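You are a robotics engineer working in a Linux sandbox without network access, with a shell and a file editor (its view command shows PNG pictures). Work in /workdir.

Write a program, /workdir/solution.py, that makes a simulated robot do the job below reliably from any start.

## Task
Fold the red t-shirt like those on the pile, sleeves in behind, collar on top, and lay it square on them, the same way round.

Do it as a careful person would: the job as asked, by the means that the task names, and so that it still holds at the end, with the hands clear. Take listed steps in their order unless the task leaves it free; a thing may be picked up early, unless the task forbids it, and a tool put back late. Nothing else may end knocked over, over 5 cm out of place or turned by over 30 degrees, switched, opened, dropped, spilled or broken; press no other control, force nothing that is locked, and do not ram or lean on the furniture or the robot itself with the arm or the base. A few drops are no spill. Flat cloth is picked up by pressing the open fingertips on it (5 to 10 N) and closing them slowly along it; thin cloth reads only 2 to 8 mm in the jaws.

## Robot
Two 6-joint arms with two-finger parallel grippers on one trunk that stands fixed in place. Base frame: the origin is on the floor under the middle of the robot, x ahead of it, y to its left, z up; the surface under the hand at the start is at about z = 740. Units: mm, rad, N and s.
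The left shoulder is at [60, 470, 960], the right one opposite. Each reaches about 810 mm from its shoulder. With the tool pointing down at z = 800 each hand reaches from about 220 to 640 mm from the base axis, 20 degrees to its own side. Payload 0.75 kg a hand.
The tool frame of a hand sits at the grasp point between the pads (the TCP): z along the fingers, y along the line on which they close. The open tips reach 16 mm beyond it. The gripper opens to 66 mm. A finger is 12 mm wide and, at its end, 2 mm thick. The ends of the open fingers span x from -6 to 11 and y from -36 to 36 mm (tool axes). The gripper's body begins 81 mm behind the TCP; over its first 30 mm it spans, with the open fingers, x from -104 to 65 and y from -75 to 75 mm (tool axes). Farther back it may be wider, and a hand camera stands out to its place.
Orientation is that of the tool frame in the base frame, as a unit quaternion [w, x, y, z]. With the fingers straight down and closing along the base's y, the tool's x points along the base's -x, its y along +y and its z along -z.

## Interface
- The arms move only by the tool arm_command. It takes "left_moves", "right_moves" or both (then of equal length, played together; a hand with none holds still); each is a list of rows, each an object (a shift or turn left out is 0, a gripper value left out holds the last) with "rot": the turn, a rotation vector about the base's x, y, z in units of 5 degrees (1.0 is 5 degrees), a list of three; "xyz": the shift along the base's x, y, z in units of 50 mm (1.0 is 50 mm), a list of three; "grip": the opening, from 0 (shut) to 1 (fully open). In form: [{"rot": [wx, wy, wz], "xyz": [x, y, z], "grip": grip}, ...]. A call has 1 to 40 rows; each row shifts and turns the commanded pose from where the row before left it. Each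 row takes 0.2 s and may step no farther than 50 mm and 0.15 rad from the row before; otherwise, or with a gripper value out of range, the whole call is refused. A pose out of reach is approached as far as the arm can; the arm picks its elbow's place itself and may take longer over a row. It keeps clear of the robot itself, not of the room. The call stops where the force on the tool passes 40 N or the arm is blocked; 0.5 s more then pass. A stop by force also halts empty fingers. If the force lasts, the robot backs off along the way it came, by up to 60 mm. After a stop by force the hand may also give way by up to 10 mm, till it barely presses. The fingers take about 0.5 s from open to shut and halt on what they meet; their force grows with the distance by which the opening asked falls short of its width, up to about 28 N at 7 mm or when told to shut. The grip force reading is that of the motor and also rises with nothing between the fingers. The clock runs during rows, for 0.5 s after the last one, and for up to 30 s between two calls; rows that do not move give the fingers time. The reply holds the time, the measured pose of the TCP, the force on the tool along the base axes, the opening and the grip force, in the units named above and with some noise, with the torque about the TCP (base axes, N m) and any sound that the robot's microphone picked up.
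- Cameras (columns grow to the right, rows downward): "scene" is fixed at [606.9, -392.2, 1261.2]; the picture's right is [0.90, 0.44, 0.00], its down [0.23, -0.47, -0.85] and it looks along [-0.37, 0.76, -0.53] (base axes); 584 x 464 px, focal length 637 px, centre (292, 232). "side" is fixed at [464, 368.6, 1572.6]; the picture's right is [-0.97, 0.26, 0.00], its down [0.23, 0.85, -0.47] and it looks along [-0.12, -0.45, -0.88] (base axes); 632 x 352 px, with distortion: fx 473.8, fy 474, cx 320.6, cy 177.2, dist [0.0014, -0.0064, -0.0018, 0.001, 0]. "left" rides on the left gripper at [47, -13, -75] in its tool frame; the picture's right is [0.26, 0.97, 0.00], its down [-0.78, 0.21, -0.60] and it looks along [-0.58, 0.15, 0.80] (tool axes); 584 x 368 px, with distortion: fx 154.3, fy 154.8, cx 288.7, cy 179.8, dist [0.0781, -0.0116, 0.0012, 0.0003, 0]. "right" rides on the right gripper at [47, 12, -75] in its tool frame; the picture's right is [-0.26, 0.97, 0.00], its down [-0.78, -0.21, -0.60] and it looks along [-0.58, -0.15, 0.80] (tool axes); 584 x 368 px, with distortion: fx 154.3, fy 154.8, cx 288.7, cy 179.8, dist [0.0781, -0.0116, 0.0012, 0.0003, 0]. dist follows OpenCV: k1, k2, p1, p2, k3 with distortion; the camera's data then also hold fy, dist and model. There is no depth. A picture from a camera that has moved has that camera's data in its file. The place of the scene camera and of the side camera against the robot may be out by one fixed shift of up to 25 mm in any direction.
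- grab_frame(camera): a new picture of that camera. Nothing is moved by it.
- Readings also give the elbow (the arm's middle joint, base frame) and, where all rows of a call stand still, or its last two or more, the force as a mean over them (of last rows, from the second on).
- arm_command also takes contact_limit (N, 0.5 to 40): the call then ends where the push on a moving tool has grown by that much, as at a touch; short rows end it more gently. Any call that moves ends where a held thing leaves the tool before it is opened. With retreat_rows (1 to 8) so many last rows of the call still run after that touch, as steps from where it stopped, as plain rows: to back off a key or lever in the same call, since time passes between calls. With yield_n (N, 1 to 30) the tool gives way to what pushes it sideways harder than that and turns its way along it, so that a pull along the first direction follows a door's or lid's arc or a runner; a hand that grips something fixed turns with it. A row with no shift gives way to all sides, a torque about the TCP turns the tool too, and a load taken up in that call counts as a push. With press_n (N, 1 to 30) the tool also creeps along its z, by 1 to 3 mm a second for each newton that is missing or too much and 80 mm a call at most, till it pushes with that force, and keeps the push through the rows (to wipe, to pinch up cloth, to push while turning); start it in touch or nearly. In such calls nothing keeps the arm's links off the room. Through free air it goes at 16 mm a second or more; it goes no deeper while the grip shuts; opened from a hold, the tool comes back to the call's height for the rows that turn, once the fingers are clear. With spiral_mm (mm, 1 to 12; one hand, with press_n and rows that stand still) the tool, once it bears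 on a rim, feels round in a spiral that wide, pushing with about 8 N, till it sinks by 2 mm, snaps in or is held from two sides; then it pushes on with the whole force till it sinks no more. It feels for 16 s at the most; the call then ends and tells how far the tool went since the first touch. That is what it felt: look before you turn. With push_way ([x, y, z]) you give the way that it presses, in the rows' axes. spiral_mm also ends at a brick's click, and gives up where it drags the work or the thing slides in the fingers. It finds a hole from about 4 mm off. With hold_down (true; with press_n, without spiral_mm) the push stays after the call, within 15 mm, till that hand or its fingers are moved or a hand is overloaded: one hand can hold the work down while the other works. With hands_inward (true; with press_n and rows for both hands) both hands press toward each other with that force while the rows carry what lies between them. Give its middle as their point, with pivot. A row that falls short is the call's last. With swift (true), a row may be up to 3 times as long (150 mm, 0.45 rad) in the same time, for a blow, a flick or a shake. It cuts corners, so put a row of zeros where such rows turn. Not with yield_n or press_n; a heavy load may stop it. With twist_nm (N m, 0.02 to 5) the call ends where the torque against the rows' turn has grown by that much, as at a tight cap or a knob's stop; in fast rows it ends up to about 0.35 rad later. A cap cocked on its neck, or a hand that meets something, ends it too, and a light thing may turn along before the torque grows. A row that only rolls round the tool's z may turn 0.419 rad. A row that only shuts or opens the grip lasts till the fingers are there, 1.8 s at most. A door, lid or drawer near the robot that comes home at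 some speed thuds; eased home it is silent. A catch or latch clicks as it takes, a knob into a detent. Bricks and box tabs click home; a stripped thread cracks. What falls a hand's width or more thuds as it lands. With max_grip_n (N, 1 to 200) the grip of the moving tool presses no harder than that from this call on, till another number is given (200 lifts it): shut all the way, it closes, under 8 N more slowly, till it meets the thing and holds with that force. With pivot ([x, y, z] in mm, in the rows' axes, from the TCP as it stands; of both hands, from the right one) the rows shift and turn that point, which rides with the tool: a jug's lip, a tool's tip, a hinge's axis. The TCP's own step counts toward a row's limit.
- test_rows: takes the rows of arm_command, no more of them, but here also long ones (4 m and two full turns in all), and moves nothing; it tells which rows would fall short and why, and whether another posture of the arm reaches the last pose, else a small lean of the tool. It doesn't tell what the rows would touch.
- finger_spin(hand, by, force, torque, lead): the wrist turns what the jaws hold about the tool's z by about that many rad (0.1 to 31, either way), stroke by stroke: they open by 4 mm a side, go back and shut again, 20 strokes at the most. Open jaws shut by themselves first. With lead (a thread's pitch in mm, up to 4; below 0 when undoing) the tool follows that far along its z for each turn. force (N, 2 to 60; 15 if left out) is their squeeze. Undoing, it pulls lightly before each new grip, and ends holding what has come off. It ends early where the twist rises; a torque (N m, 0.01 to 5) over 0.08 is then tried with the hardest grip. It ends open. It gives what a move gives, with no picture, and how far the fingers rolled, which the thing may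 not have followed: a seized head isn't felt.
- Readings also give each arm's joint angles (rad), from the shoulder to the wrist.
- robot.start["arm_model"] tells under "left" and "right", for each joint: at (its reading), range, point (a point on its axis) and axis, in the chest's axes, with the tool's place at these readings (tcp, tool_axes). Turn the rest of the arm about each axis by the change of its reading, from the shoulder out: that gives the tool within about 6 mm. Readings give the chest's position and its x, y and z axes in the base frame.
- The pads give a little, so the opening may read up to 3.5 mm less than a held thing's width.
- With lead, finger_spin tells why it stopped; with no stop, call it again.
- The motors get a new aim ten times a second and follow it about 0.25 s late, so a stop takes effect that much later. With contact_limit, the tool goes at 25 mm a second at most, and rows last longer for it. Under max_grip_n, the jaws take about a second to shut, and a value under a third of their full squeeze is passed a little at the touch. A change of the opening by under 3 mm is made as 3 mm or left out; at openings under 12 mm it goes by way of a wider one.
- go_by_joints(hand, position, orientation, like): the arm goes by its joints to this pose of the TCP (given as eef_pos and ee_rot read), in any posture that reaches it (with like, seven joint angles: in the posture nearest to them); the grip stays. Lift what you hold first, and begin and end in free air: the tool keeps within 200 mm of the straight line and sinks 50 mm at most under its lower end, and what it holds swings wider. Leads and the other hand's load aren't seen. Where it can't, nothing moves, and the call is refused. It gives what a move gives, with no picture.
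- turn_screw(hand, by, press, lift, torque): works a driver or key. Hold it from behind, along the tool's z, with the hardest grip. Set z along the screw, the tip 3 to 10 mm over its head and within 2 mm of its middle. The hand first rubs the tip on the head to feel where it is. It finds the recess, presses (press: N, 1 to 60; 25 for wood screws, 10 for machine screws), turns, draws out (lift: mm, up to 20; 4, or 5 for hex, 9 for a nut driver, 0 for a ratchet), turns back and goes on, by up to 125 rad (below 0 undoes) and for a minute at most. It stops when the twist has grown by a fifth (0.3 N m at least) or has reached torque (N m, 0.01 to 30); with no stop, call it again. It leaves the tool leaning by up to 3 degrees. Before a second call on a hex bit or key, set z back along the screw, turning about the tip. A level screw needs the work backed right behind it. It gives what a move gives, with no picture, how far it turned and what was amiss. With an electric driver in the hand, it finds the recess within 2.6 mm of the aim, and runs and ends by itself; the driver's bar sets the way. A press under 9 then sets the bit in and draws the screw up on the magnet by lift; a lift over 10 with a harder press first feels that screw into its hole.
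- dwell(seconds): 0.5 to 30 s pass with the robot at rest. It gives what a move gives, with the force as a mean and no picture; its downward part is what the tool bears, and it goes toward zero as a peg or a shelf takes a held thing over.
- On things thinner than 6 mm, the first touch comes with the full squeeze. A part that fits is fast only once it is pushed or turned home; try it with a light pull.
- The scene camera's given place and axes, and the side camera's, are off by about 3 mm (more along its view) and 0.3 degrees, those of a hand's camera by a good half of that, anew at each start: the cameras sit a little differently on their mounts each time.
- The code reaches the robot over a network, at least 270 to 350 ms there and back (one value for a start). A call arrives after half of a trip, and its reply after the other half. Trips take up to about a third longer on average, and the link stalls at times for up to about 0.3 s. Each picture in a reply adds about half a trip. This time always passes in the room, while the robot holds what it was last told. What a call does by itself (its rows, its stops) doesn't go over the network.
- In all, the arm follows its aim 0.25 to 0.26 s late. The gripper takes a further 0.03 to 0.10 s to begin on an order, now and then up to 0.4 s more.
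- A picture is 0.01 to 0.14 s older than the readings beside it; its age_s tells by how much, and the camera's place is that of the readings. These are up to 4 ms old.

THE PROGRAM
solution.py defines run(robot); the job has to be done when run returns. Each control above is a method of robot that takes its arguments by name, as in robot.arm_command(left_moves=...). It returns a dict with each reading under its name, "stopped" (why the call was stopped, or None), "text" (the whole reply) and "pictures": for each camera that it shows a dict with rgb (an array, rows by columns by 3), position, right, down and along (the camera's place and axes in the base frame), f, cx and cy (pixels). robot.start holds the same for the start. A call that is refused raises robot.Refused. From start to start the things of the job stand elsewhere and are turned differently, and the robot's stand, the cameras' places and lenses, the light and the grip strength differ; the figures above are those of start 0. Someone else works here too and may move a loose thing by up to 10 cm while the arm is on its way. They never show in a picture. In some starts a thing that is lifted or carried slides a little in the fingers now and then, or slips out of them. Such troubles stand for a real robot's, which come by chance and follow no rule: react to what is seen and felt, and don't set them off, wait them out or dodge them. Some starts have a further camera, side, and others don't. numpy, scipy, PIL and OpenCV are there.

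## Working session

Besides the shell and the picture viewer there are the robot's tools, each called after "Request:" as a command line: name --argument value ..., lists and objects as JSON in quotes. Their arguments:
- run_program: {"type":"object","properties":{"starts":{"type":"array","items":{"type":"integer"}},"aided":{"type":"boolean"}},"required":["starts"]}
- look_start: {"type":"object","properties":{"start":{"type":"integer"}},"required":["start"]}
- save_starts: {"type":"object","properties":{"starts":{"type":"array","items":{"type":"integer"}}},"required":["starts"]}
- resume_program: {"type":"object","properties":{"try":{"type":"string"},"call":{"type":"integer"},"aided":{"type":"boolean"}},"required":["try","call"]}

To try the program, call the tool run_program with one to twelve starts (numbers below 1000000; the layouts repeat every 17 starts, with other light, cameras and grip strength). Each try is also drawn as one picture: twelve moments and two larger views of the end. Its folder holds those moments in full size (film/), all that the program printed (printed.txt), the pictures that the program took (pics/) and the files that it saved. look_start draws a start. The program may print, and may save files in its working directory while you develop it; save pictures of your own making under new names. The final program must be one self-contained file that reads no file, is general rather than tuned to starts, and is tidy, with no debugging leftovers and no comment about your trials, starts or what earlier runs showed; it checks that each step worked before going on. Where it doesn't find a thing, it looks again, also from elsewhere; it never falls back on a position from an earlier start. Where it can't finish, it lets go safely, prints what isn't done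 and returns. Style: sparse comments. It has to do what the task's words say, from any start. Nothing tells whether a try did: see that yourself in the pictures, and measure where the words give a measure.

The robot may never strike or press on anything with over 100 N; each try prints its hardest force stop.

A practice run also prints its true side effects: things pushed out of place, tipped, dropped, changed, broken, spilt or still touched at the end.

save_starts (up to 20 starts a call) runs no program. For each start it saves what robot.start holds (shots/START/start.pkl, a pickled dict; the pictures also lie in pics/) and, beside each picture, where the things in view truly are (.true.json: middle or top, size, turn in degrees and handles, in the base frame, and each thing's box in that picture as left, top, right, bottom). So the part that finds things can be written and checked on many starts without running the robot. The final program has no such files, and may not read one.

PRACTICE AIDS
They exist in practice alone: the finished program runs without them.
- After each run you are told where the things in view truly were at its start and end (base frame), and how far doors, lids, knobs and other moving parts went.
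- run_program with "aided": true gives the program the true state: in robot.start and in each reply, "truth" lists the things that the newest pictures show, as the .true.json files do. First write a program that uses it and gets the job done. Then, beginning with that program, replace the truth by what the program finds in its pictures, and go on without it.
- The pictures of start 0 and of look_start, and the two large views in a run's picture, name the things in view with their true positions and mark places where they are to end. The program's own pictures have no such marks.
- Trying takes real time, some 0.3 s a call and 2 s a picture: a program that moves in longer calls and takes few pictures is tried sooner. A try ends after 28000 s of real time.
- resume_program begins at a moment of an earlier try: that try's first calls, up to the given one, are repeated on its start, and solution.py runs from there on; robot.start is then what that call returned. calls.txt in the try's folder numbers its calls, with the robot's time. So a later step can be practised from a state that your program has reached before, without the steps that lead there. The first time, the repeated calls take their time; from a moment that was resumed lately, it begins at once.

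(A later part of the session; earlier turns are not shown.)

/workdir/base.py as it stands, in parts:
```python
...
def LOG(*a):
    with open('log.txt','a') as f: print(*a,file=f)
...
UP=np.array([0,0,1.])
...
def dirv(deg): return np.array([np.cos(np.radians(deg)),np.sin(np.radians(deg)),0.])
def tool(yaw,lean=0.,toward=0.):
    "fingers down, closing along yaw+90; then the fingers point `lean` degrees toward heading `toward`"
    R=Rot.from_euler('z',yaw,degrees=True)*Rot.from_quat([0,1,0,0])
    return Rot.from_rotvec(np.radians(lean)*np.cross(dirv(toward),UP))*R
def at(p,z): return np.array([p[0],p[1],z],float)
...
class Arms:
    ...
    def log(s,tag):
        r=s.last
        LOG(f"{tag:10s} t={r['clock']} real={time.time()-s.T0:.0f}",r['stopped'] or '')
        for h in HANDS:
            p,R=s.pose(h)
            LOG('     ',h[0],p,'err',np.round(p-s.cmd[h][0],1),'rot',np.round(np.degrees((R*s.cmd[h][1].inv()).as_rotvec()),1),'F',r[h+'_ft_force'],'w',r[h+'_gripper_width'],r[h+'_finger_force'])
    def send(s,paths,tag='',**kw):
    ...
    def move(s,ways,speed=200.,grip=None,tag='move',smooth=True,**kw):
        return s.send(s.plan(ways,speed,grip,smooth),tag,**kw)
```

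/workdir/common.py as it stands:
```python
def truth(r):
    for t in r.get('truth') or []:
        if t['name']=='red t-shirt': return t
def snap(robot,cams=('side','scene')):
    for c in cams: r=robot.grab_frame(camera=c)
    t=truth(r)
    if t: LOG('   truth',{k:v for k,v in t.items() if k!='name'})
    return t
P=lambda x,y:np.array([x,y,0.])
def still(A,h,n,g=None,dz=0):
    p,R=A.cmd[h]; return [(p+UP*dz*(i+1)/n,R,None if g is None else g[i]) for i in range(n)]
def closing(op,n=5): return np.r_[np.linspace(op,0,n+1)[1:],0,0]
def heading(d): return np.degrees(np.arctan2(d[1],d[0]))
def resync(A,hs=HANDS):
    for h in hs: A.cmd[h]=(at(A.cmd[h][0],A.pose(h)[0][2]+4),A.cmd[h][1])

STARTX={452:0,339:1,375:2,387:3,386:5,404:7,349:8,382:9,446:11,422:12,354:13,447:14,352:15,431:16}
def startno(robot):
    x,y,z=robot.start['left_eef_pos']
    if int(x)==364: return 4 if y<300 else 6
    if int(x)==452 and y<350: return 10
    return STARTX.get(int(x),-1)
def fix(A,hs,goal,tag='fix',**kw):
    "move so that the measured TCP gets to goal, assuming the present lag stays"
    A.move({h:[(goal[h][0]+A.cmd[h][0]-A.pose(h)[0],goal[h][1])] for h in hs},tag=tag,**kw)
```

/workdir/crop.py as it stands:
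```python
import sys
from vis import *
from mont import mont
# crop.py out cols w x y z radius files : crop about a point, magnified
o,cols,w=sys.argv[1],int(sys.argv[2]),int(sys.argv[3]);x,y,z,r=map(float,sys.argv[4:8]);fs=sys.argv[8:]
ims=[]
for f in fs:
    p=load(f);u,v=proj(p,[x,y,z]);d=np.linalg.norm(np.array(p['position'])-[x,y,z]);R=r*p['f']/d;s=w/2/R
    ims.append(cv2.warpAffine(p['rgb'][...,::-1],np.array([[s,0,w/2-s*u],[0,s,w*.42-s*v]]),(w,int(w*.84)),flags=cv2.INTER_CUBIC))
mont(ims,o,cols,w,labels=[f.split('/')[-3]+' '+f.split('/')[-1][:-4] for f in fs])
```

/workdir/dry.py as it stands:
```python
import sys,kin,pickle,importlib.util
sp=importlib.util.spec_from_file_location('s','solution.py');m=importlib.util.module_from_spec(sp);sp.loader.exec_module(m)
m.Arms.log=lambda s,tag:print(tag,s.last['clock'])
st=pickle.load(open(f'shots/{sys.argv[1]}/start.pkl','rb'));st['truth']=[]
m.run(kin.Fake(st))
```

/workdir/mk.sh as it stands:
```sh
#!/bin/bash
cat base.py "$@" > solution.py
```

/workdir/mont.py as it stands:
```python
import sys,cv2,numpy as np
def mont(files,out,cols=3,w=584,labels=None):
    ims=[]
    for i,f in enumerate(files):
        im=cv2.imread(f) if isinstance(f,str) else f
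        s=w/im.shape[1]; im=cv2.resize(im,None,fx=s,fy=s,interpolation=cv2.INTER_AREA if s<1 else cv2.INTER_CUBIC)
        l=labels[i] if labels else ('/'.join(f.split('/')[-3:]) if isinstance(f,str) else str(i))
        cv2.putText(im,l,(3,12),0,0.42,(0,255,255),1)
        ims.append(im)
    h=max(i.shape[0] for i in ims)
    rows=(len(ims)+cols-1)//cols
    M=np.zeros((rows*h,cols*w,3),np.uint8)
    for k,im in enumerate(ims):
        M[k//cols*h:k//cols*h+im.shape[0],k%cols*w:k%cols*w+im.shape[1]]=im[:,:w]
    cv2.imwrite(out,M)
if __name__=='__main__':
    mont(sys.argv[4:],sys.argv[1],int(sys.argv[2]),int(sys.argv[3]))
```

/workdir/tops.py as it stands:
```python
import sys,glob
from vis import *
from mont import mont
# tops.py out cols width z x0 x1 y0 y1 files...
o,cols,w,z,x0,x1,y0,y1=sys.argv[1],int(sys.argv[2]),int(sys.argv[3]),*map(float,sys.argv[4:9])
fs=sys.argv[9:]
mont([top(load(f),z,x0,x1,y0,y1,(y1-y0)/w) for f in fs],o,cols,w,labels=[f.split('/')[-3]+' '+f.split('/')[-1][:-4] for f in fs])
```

View /workdir/v/a.png

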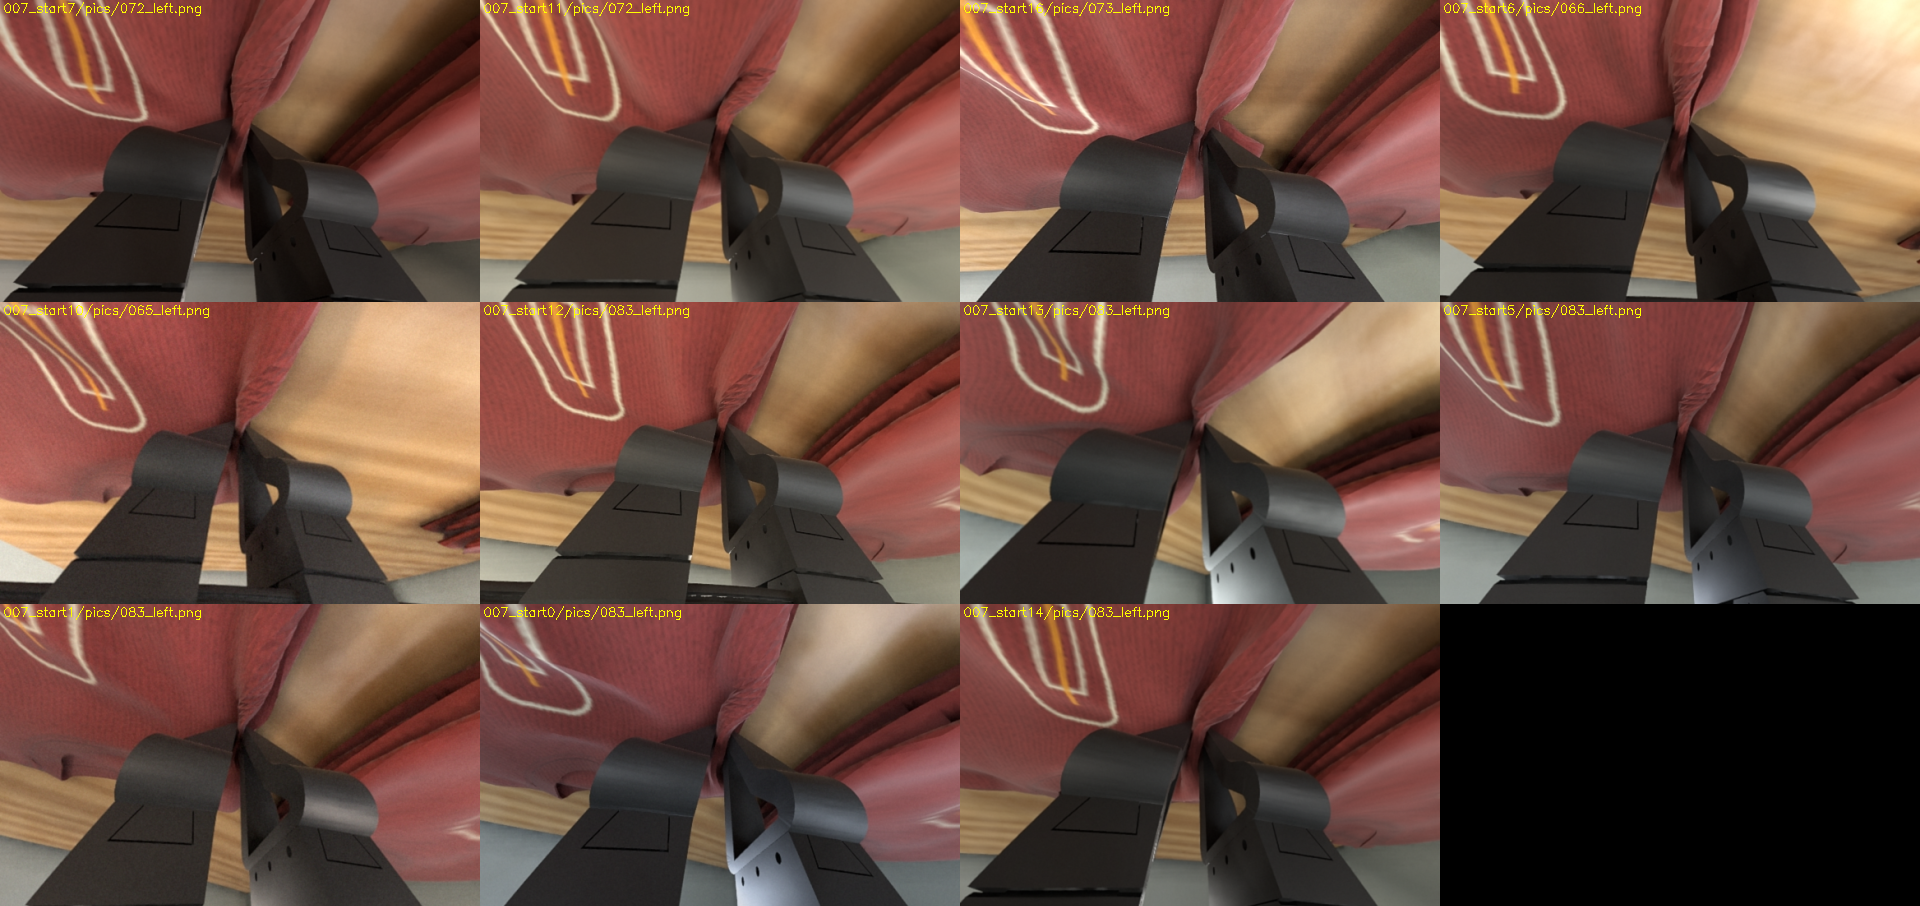

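View /workdir/v/b.png

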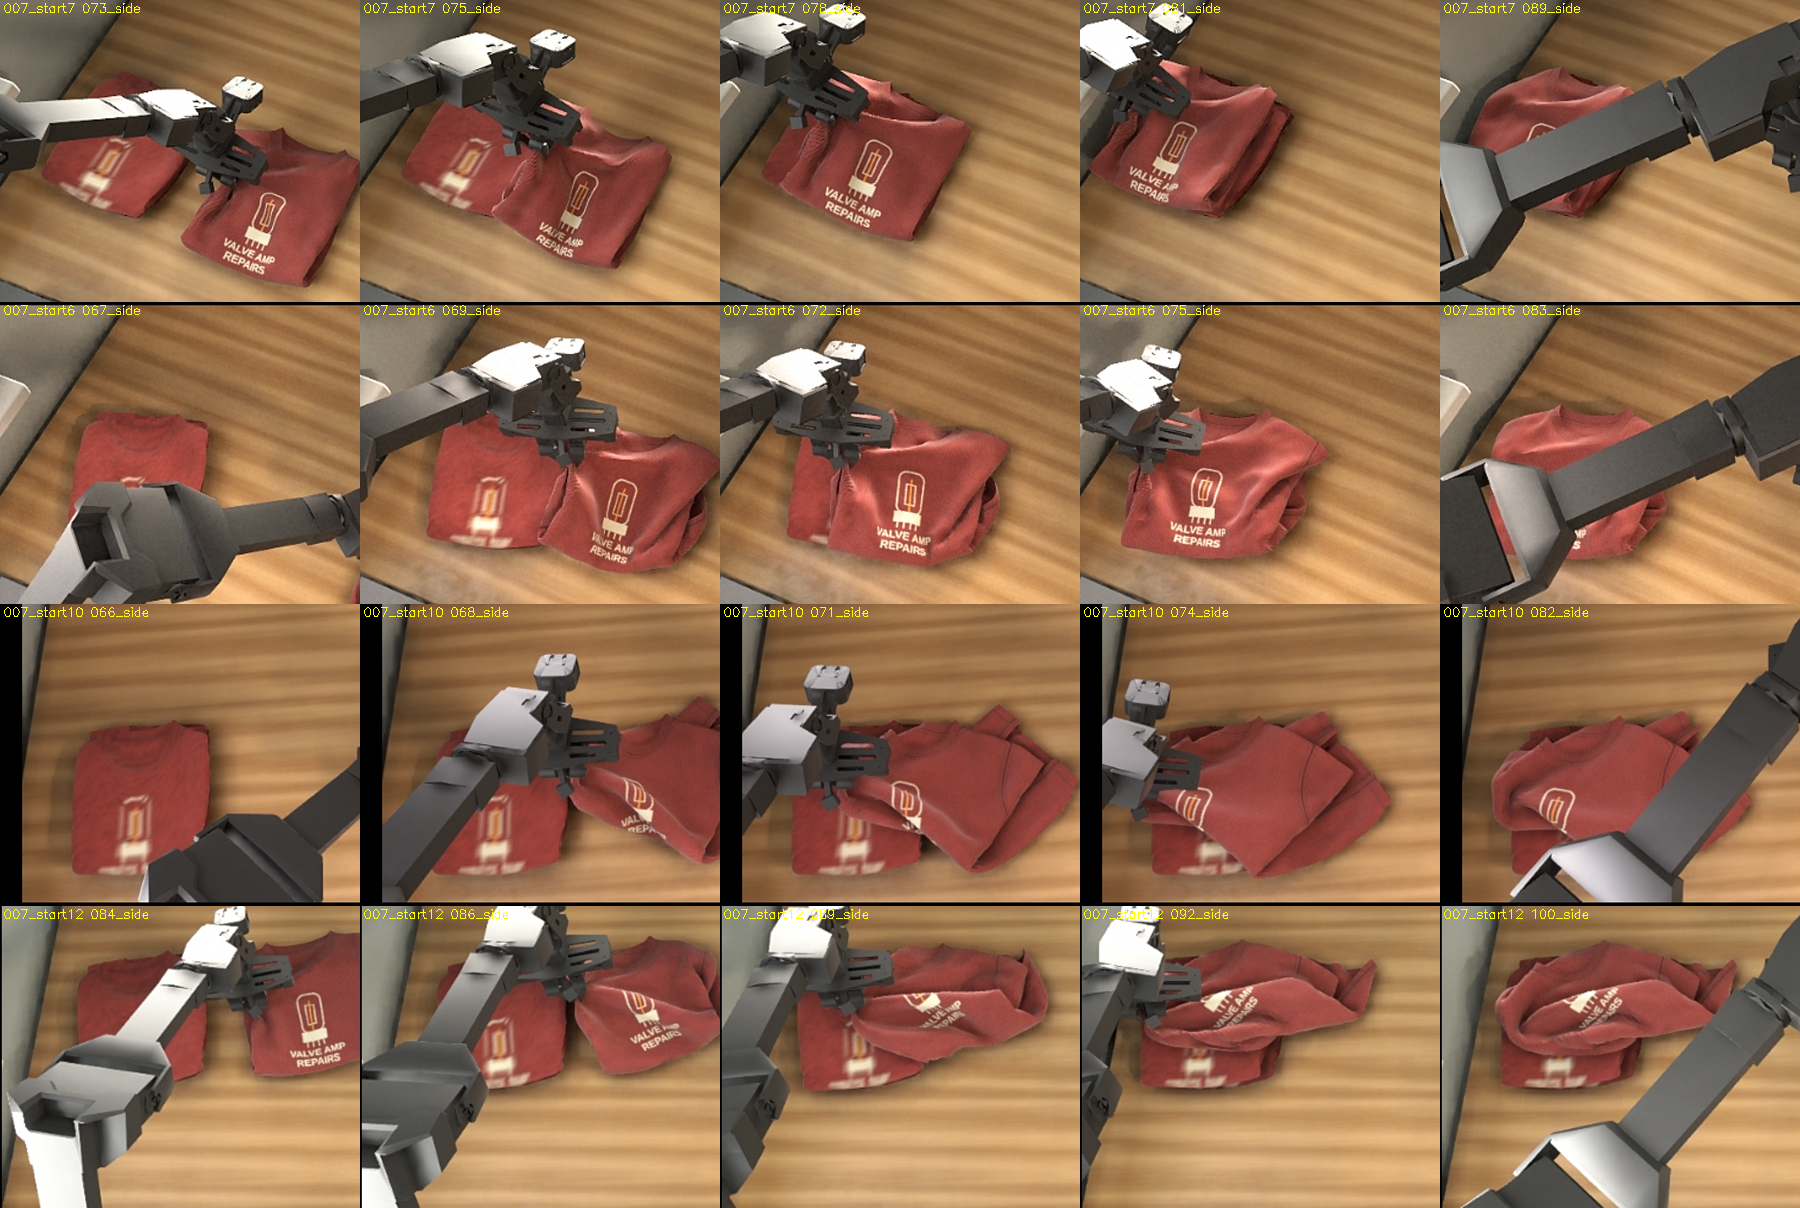

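```bash
cd /workdir && S=7,11,16,6,10,15,12,13,5,1,0,14; python3 tops.py v/a.png 4 480 750 270 600 -200 380 $(./pk 7 $S side 3); for s in ${S//,/ }; do echo $s $(grep -A2 -E '^(close|peel)' runs/007_start$s/log.txt | grep -v '^--' | head -12 | grep -v '^[cp]'| awk '{printf "%s %s %s | ", $1,$(NF-1),$NF} END{print ""}') $(grep truth runs/007_start$s/log.txt | grep -v "'lies_open': [01]\.[09]" | sed -n 2p | grep -o "'corners.*lies" | tr -d "'[]," | sed 's/\.0//g'); done
```

```text
7 l 3.5 25.3 | r 3.5 24.8 | l 3.5 25.3 | r 3.1 25.0 | l 3.9 28.4 | r 7.0 4.3 | l 3.9 28.3 | r 3.1 31.8 | corners: 307 311 749 302 -154 750 522 -147 747 511 311 747 top_z: 766 own_corners: 353 -155 742 458 -153 741 384 231 745 458 221 741 lies
11 l 3.4 30.8 | r 2.5 9.9 | l 3.4 30.9 | r 2.3 9.2 | l 3.8 27.8 | r 8.5 2.9 | l 3.6 27.3 | r 3.4 20.5 | corners: 309 309 747 325 -149 742 501 -147 743 520 314 752 top_z: 772 own_corners: 370 -143 742 434 -144 744 399 247 745 452 232 741 lies
16 l 3.4 30.9 | r 3.9 20.6 | l 3.4 31.1 | r 3.9 19.9 | l 3.2 27.0 | r 8.5 4.0 | l 3.1 27.4 | r 3.2 20.2 | corners: 314 300 749 309 -157 746 525 -153 755 520 312 760 top_z: 767 own_corners: 330 -159 742 459 -152 741 389 229 745 452 210 741 lies
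6 l 3.5 24.4 | r 6.3 3.6 | l 3.5 24.3 | r 3.8 32.8 | l 3.8 24.5 | r 3.1 25.3 | l 3.8 23.7 | r 3.1 25.1 | corners: 310 313 750 304 -147 742 510 -156 754 521 302 741 top_z: 768 own_corners: 358 -147 742 453 -155 742 394 229 745 459 228 741 lies
10 l 3.4 27.5 | r 3.4 24.4 | l 3.4 26.8 | r 3.4 24.5 | l 3.8 22.6 | r 7.3 3.7 | l 3.8 22.0 | r 3.3 29.2 | corners: 313 308 744 313 -148 743 537 -143 742 525 317 749 top_z: 766 own_corners: 358 -152 742 469 -143 741 399 238 745 467 225 741 lies
15 l 3.4 29.8 | r 0.0 23.7 | l 3.4 29.7 | r 0.0 23.7 | l 7.5 3.3 | r 3.1 22.1 | l 3.1 26.3 | r 3.1 21.8 | corners: 241 -17 742 503 -102 748 510 341 744 308 317 746 top_z: 798 own_corners: 241 -17 742 438 -106 742 400 294 745 466 311 742 lies
12 l 3.3 28.5 | r 3.6 27.6 | l 3.3 28.8 | r 3.6 27.6 | l 3.9 20.8 | r 3.3 20.1 | l 3.9 20.3 | r 3.3 20.9 | corners: 295 -146 749 505 -161 742 521 304 758 320 315 744 top_z: 768 own_corners: 358 -148 742 450 -161 741 392 227 745 439 213 741 lies
13 l 3.4 28.0 | r 3.8 27.7 | l 3.4 28.3 | r 3.8 27.9 | l 3.7 23.8 | r 3.4 18.2 | l 3.7 23.7 | r 3.4 18.4 | corners: 300 294 743 309 -161 750 518 -163 768 507 301 753 top_z: 770 own_corners: 369 -163 741 483 -160 741 370 212 745 455 215 741 lies
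5 l 4.0 26.3 | r 3.4 22.0 | l 4.0 25.7 | r 3.3 22.2 | l 3.4 20.8 | r 8.2 4.1 | l 3.4 20.9 | r 3.3 25.6 | corners: 308 307 750 307 -154 751 528 -148 756 514 313 746 top_z: 763 own_corners: 356 -153 742 461 -146 741 380 233 745 456 230 741 lies
1 l 3.2 31.5 | r 7.6 3.5 | l 3.2 32.2 | r 3.4 27.5 | l 4.0 23.5 | r 7.6 3.9 | l 4.0 23.5 | r 3.2 31.3 | corners: 319 302 743 302 -158 748 528 -153 752 519 308 746 top_z: 765 own_corners: 342 -160 742 461 -150 741 397 234 747 403 196 741 lies
0 l 3.3 27.7 | r 3.3 27.8 | l 3.0 27.6 | r 3.3 27.8 | l 3.0 23.6 | r 3.3 25.1 | l 3.0 23.8 | r 3.3 25.3 | corners: 312 287 749 315 -168 754 533 -166 747 514 299 746 top_z: 767 own_corners: 358 -168 741 466 -167 741 384 211 745 449 212 741 lies
14 l 3.6 25.0 | r 7.6 4.1 | l 3.6 25.3 | r 7.6 3.8 | l 3.2 24.9 | r 3.2 20.2 | l 3.2 24.4 | r 3.2 19.6 | corners: 298 -157 748 511 -161 764 523 298 760 309 302 746 top_z: 768 own_corners: 363 -158 742 469 -161 742 388 223 745 459 221 741 lies
```

View /workdir/v/a.png

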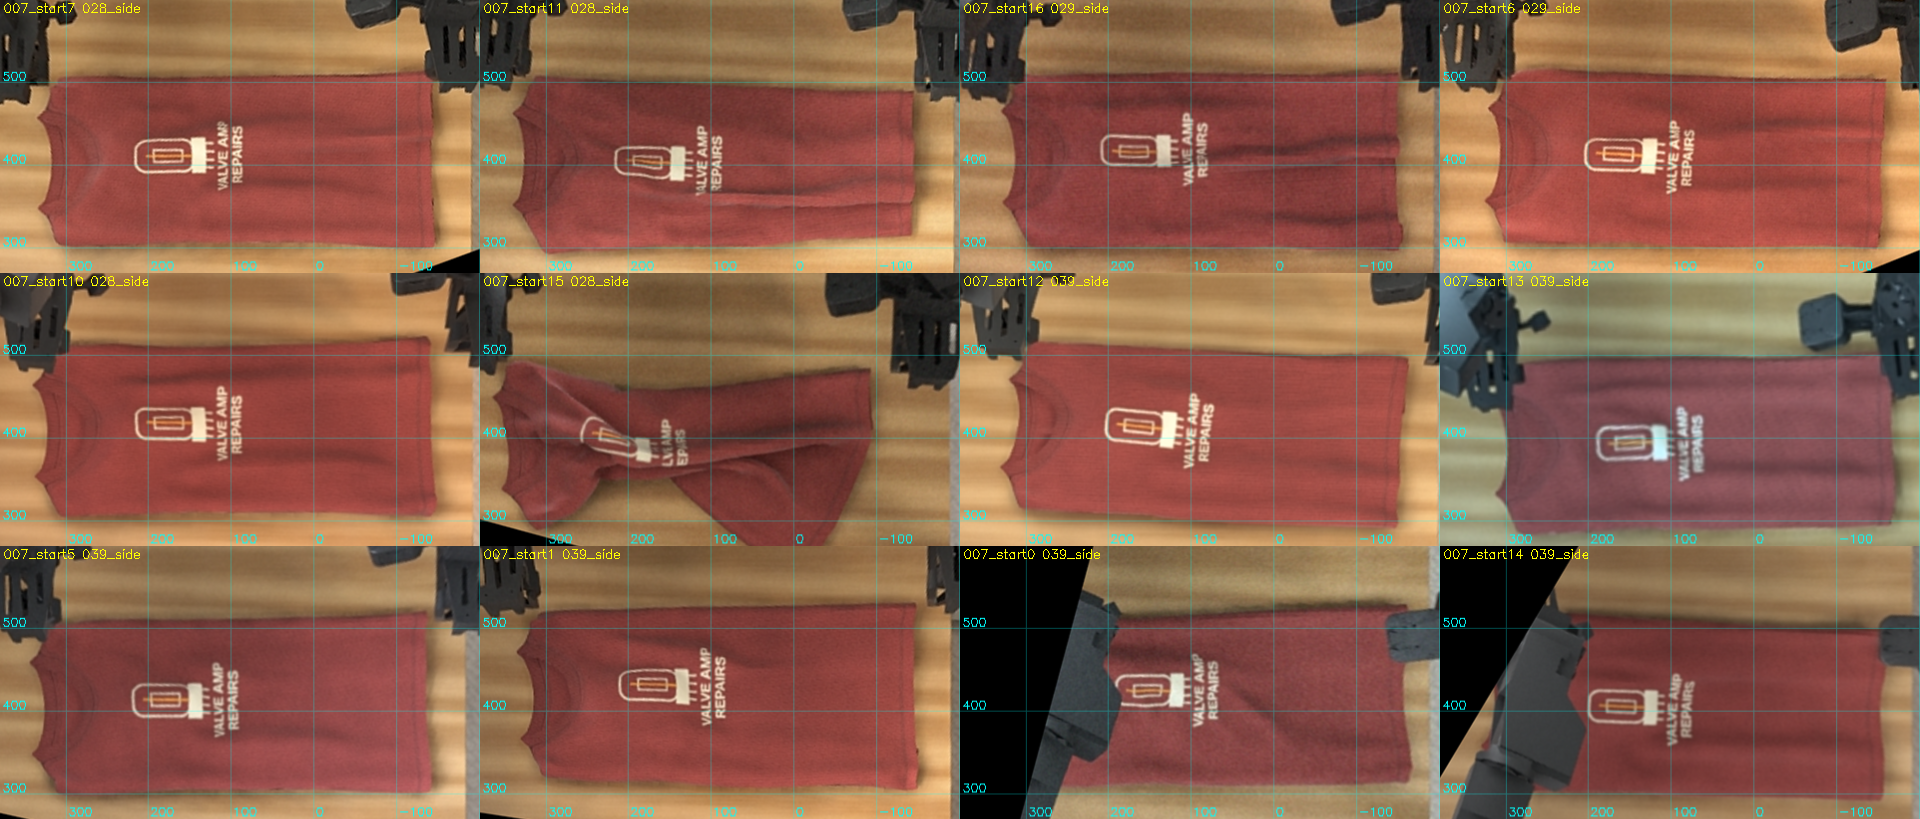

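```bash
cd /workdir && for s in 10 12 5 14 7 1; do echo $s $(grep -A2 '^look' runs/007_start$s/log.txt | grep -v '^--' | tail -6 | head -3 | cut -c1-70); done; grep -n . runs/007_start10/calls.txt | sed -n '44,52p';  grep -n . runs/007_start12/calls.txt | sed -n '53,60p'
cat > res.py <<'E'
PILES={0:(463,547,-72),1:(402,564,-78),2:(375,581,-83),3:(411,574,-89),4:(417,566,-93),5:(503,555,-70),6:(401,537,-71),7:(450,574,-92),8:(398,556,-89),9:(388,559,-89),10:(410,538,-89),11:(417,552,-80),12:(533,557,-81),13:(540,545,-75),14:(491,593,-88),15:(448,546,-80),16:(500,564,-94)}
def bundle(t,B=P(400,40),a=0):
    if not t: return B,a,108
    c=np.array(t['corners'])*[1,1,0];c=c[np.argsort(c@dirv(a))];nk=at(t['neck'],0);ne=c[:2].mean(0)
    a=heading(nk-ne);B=(nk+ne)/2
    s=np.sort((c-B)@dirv(a+90));return B,a,s[2:].mean()
def outer(tip,z,a,lam,w):
    "left-hand pose whose outer fingertip is at tip"
    R=tool(a,lam,a-90);return at(tip,z)-R.apply([0,w/2+1,16]),R
E
cat > e5.py <<'E'
def run(robot):
    A=Arms(robot)
    A.cmd={'left':(np.array([330,300,1000.]),tool(0)),'right':(np.array([330,-250,1000.]),tool(45))}
    t=snap(robot,('side',))
    for lam,t0,t1,t2,hold in [(0,7,7,-27,0),(10,7,7,-52,0),(45,12,-35,-40,0),(45,12,-35,-40,1),(25,10,-15,-50,1)]:
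        LOG('VARIANT',lam,t0,t1,t2,hold)
        B,a,hw=bundle(t);v=dirv(a+90);E=B+hw*v
        w={'left':[outer(E+t0*v,820,a,lam,66)]}
        if hold: w['right']=[(at(B-25*v,840),tool(a-90,15,a+90))]
        A.move(w,240,grip={'left':1,'right':.8})
        w={'left':[outer(E+t0*v,734,a,lam,66)]}
        if hold: w['right']=[(at(B-25*v,755),tool(a-90,15,a+90))]
        A.move(w,200,tag='press')
        rows=[outer(E+(t0+(t1-t0)*s)*v,734,a,lam,66)+(1,) for s in np.linspace(0,1,5 if t1!=t0 else 2)]
        rows+=[outer(E+(t1+(t2-t1)*s)*v,734,a,lam,66*(1-s))+(1-s,) for s in np.r_[np.linspace(0,1,7)[1:],1,1]]
        A.send({'left':rows},'close',press_n=5,push_way=[0,0,-1])
        snap(robot,('left',))
        if hold: A.move({'right':[(at(B-100*v,880),tool(a-90,15,a+90))]},240)
        p,R=A.cmd['left']
        A.move({'left':[(p+UP*85+v*10,R)]},150,tag='lift')
        snap(robot,('side','scene'))
        A.move({'left':[(p+UP*15+v*15,R)]},150,tag='down')
        A.send({'left':still(A,'left',2,[.6,.6])},'open')
        A.move({'left':[(p+UP*25+v*70,R),(p+UP*90+v*120,R)]},200,tag='out')
        t=snap(robot,('side',))
E
./mk.sh common.py res.py e5.py; sed -i 's/^m.run(kin.Fake(st))/F=kin.Fake(st)\nif len(sys.argv)>2:\n    import numpy as np\n    for h,x in zip(("left","right"),eval(sys.argv[2])):\n        F.c[h]=(np.array(x[:3],float),m.tool(*x[3:]));F.q[h]=kin.ik(h,*F.c[h],F.q[h])[0]\nm.run(F)/' dry.py; python3 dry.py 7 "[(330,300,1000,0),(330,-250,1000,45)]" | grep -A2 '!!!' | head -20
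```

```text
10 look t=89.8 real=926 l [330.1 297. 999.1] err [ 0.1 -3. -0.9] rot [0.6 1. 0.1] F [ r [ 330.1 -248.4 992.1] err [ 0.1 1.6 -7.9] rot [ 0.1 2.2 -0.
12 look t=100.9 real=966 l [327. 299.5 995.6] err [-3. -0.5 -4.4] rot [1. 0.7 0.2] F [ r [ 328. -251.2 990.1] err [-2. -1.2 -9.9] rot [-0.2 2.3 0.
5 look t=105.2 real=1062 l [329.1 299.4 994. ] err [-0.9 -0.6 -6. ] rot [0.6 0.8 0. ] F [ r [ 328.8 -250. 999.6] err [-1.2 0. -0.4] rot [-0.2 1.9 -0.
14 look t=107.7 real=981 l [331.3 300.3 997.6] err [ 1.3 0.3 -2.4] rot [0.9 0.9 0.3] F [ r [ 328.7 -249.4 996.2] err [-1.3 0.6 -3.8] rot [-0. 2.2 -0.
7 look t=89.1 real=967 l [328.2 300. 994.3] err [-1.8 0. -5.7] rot [1. 1.1 0.3] F [ r [ 330.3 -250.2 998.4] err [ 0.3 -0.2 -1.6] rot [-0.2 2.2 0.
1 look t=104.9 real=1174 l [329.2 299.6 991.7] err [-0.8 -0.4 -8.3] rot [ 0.5 1.3 -0.1] r [ 328.6 -252.3 997. ] err [-1.4 -2.3 -3. ] rot [-0.2 2.2 -0.
44:44 85.2 s arm_command
45:45 89.8 s arm_command
46:46 90.2 s grab_frame
47:47 90.6 s grab_frame
48:48 91.1 s grab_frame
49:49 91.5 s grab_frame
50:50 94.1 s arm_command
51:51 95.7 s arm_command
52:52 99.1 s arm_command
53:53 96.2 s arm_command
54:54 100.9 s arm_command
55:55 101.3 s grab_frame
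56:56 101.8 s grab_frame
57:57 102.3 s grab_frame
58:58 102.9 s grab_frame
59:59 105.9 s arm_command
60:60 107.6 s arm_command
   [left] rows 13 ikerr 0.0 dq 0.03 clear 8 reach 413 q4 1.42..1.49 q5 0.64..0.68 q6 -0.75..-0.62 !!!!
close 35.3
   [left] rows 5 ikerr 0.0 dq 0.10 clear 15 reach 405 q4 1.25..1.47 q5 0.65..0.70 q6 -0.73..-0.47 
--
   [left] rows 13 ikerr 0.0 dq 0.03 clear 8 reach 413 q4 1.42..1.49 q5 0.64..0.68 q6 -0.75..-0.62 !!!!
close 52.2
   [right] rows 6 ikerr 0.0 dq 0.10 clear 72 reach 547 q4 0.20..0.21 q5 0.92..1.03 q6 2.29..2.36 
```

```bash
cd /workdir && sed -i 's/(45,12,-35,-40,0),(45,12,-35,-40,1)/(40,12,-35,-40,0),(40,12,-35,-40,1)/' e5.py && ./mk.sh common.py res.py e5.py
```

```text
(no output)
```

Request:
resume_program --try "007_start10" --call 45 --aided true

```text
start 10: the program ran to its end; ended at 186 s after 58 calls; force stops 0; side effects: none; picture: runs/008_start10/film.png
truly, at the start (base frame, mm): red t-shirt middle [514.0, 132.0, 742.0], its own corners (two of the hem, then the upper outer ends) [[226.0, 266.0, 742.0], [290.0, -93.0, 743.0], [687.0, -117.0, 743.0], [591.0, 424.0, 743.0]], the middle of its top edge [735.0, 170.0, 742.0], 100% lying open; folded red t-shirt middle [410.0, 538.0, 771.0], turned -89.0 degrees; folded red t-shirt middle [419.0, 542.0, 750.0], turned -92.0 degrees
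truly, at the end (base frame, mm): red t-shirt middle [376.0, 203.0, 755.0], its own corners (two of the hem, then the upper outer ends) [[490.0, 256.0, 745.0], [478.0, 112.0, 751.0], [453.0, 193.0, 746.0], [428.0, 222.0, 752.0]], the middle of its top edge [490.0, 230.0, 760.0], 29% lying open; folded red t-shirt middle [410.0, 538.0, 771.0], turned -89.0 degrees; folded red t-shirt middle [419.0, 542.0, 750.0], turned -92.0 degrees
```

```bash
ls /workdir/runs | tail -3
```

```text
007_start6
007_start7
008_start10
```

```bash
cd /workdir && grep -E -A1 'VARIANT|^close|^lift' runs/008_start10/log.txt | grep -v '^--' | cut -c1-150; grep -A3 '^lift' runs/008_start10/log.txt | grep truth | cut -c10- | tr -d "'[]," | sed 's/\.0//g'; python3 mont.py v/a.png 5 390 $(./pk 8 10 left -5,-4,-3,-2,-1) $(./pk 8 10 scene -5,-4,-3,-2,-1); python3 crop.py v/b.png 5 390 390 130 760 240 $(./pk 8 10 side -10,-8,-6,-4,-2,-9,-7,-5,-3,-1)
```

```text
VARIANT 0 7 7 -27 0
move       t=92.7 real=4 
close      t=103.3 real=90 
      l [396.  114.7 764. ] err [ 1.3 -2.9 14. ] rot [-0.6 -1.3  0.2] F [1.4, -0.3, 7.1] w 7.5 14.5
lift       t=105.6 real=116 
      l [389.6 130.  827.1] err [-4.9  2.4 -7.9] rot [1.6 0.7 0.2] F [1.0, -1.6, -3.6] w 7.0 13.0
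VARIANT 10 7 7 -52 0
move       t=118.5 real=206 
close      t=123.1 real=238 
      l [392.1 155.2 763.7] err [ 3.2  0.9 13.8] rot [-0.5 -1.4  0.7] F [-0.8, 4.1, 9.5] w 8.4 12.5
lift       t=125.4 real=267 
      l [382.4 165.6 826.2] err [-5.6  1.3 -8.7] rot [1.5 1.  0.2] F [-0.2, 0.0, -2.8] w 8.1 11.2
VARIANT 40 12 -35 -40 0
move       t=134.0 real=328 
close      t=139.2 real=357 
      l [381.9 191.6 755. ] err [  3.4 -10.2   8.1] rot [-1.5 -1.5  0.6] F [0.7, -5.3, 10.7] w 9.2 29.5
lift       t=141.4 real=381 
      l [375.  210.  819.8] err [ -2.1  -1.7 -12.1] rot [0.6 0.7 0.8] F [3.3, -2.8, -4.3] w 8.4 29.9
VARIANT 40 12 -35 -40 1
move       t=151.9 real=435 
close      t=157.1 real=462 
      l [379.3 218.8 757.4] err [ 2.2 -0.6 10.5] rot [-1.2 -1.6  0.5] F [-1.1, -2.1, 12.2] w 9.4 29.9
lift       t=161.3 real=501 
      l [372.5 236.3 823.4] err [-3.5  7.  -8.5] rot [0.6 0.5 0.8] F [3.7, -1.8, -4.6] w 9.2 30.3
VARIANT 25 10 -15 -50 1
move       t=169.7 real=555 
close      t=175.4 real=588 
      l [375.7 245.4 761.6] err [-1.6 12.5 12.7] rot [-1.7 -0.8  1. ] F [-2.7, 2.0, 12.8] w 10.0 28.9
lift       t=179.7 real=644 
      l [369.6 257.2 832.1] err [-6.5 14.4 -1.8] rot [-0.5  0.8  0.7] F [1.6, -1.6, -3.5] w 9.4 26.8
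{centre: 390 64 769 corners: 293 159 793 280 -35 768 492 -53 748 472 180 809 top_z: 842 own_corners: 490 119 764 498 4 748 458 80 748 438 88 752 lies_open: 0.27 neck: 502 85 757}
{centre: 385 105 773 corners: 284 195 796 275 10 769 485 -9 761 464 216 805 top_z: 848 own_corners: 479 161 769 495 39 749 458 117 747 435 131 765 lies_open: 0.26 neck: 498 131 763}
{centre: 380 141 776 corners: 272 50 766 478 25 752 477 238 786 293 239 796 top_z: 841 own_corners: 472 207 761 486 68 751 454 147 750 434 162 778 lies_open: 0.25 neck: 484 173 759}
{centre: 376 168 778 corners: 268 79 769 472 47 752 471 265 791 298 269 799 top_z: 844 own_corners: 464 233 766 482 89 752 452 167 755 429 187 787 lies_open: 0.25 neck: 472 201 764}
{centre: 373 195 780 corners: 265 109 769 467 72 752 463 301 798 298 294 807 top_z: 852 own_corners: 462 259 767 478 114 752 451 193 754 426 215 785 lies_open: 0.25 neck: 473 232 768}
```

View /workdir/v/a.png

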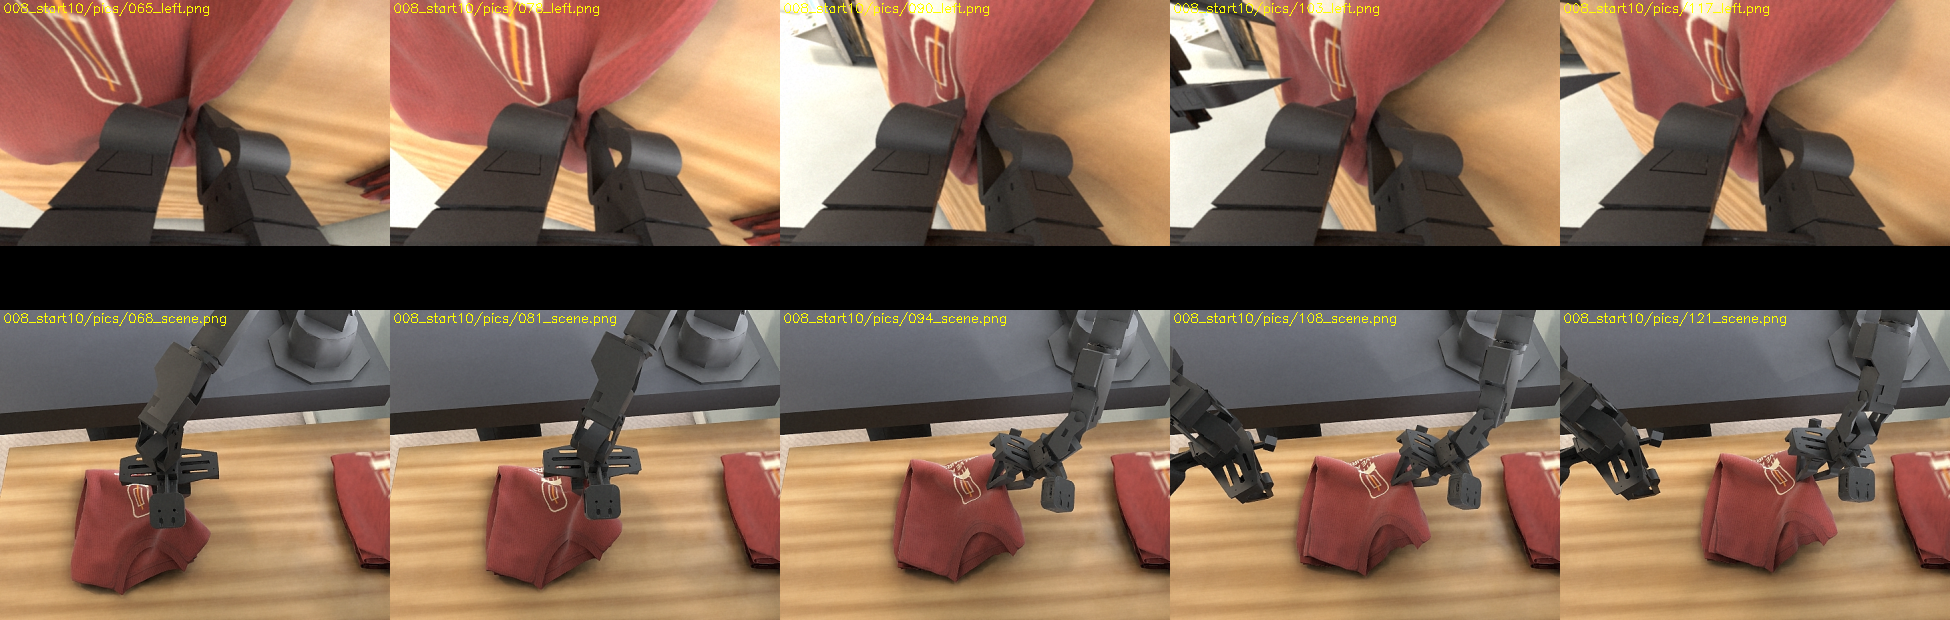

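View /workdir/v/b.png

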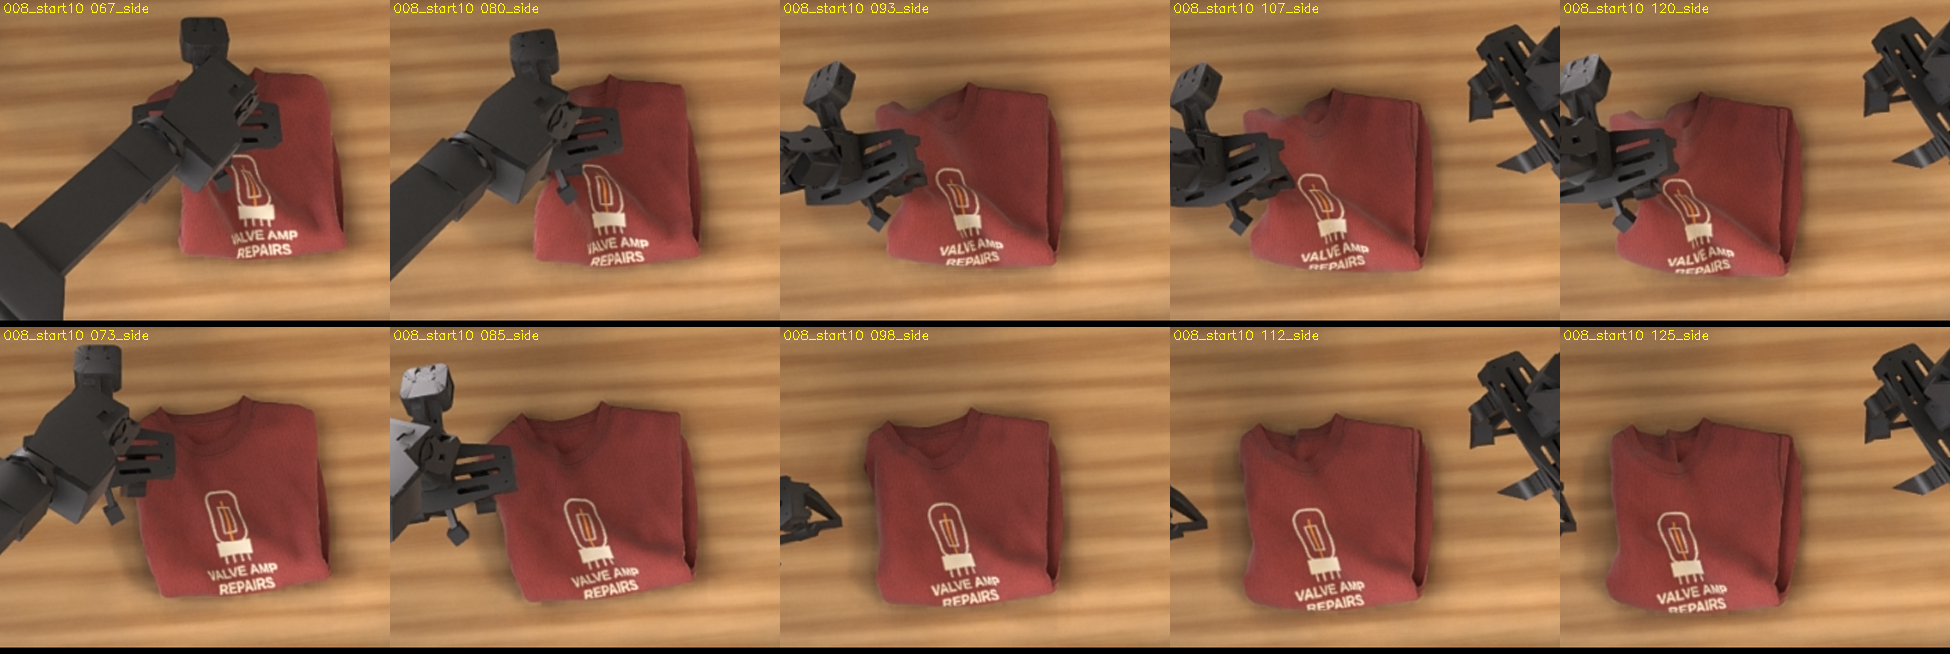

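```bash
cd /workdir && cat > seg0.py <<'E'
from vis import *
def redness(rgb):
    f=cv2.GaussianBlur(rgb.astype('f4'),(0,0),.8)+6
    return np.log(f[...,0]*f[...,2]/f[...,1]**2),np.log(f[...,0]/f[...,2]),f.max(2)
E
python3 - <<'E'
from seg0 import *
from mont import mont
import glob
ims=[]
for s in (12,13,5,1):
    for f in sorted(glob.glob(f'runs/007_start{s}/pics/*_left.png'))[1:4]+sorted(glob.glob(f'runs/007_start{s}/pics/*_right.png'))[1:2]:
        ims.append(f)
mont(ims,'v/a.png',4,480)
E
python3 tops.py v/b.png 6 320 742 130 900 -250 780 $(./pk 7 12,13,5 left 1,2,3) $(./pk 7 12,13,5 right 1,2,3)
```

```text
(no output)
```

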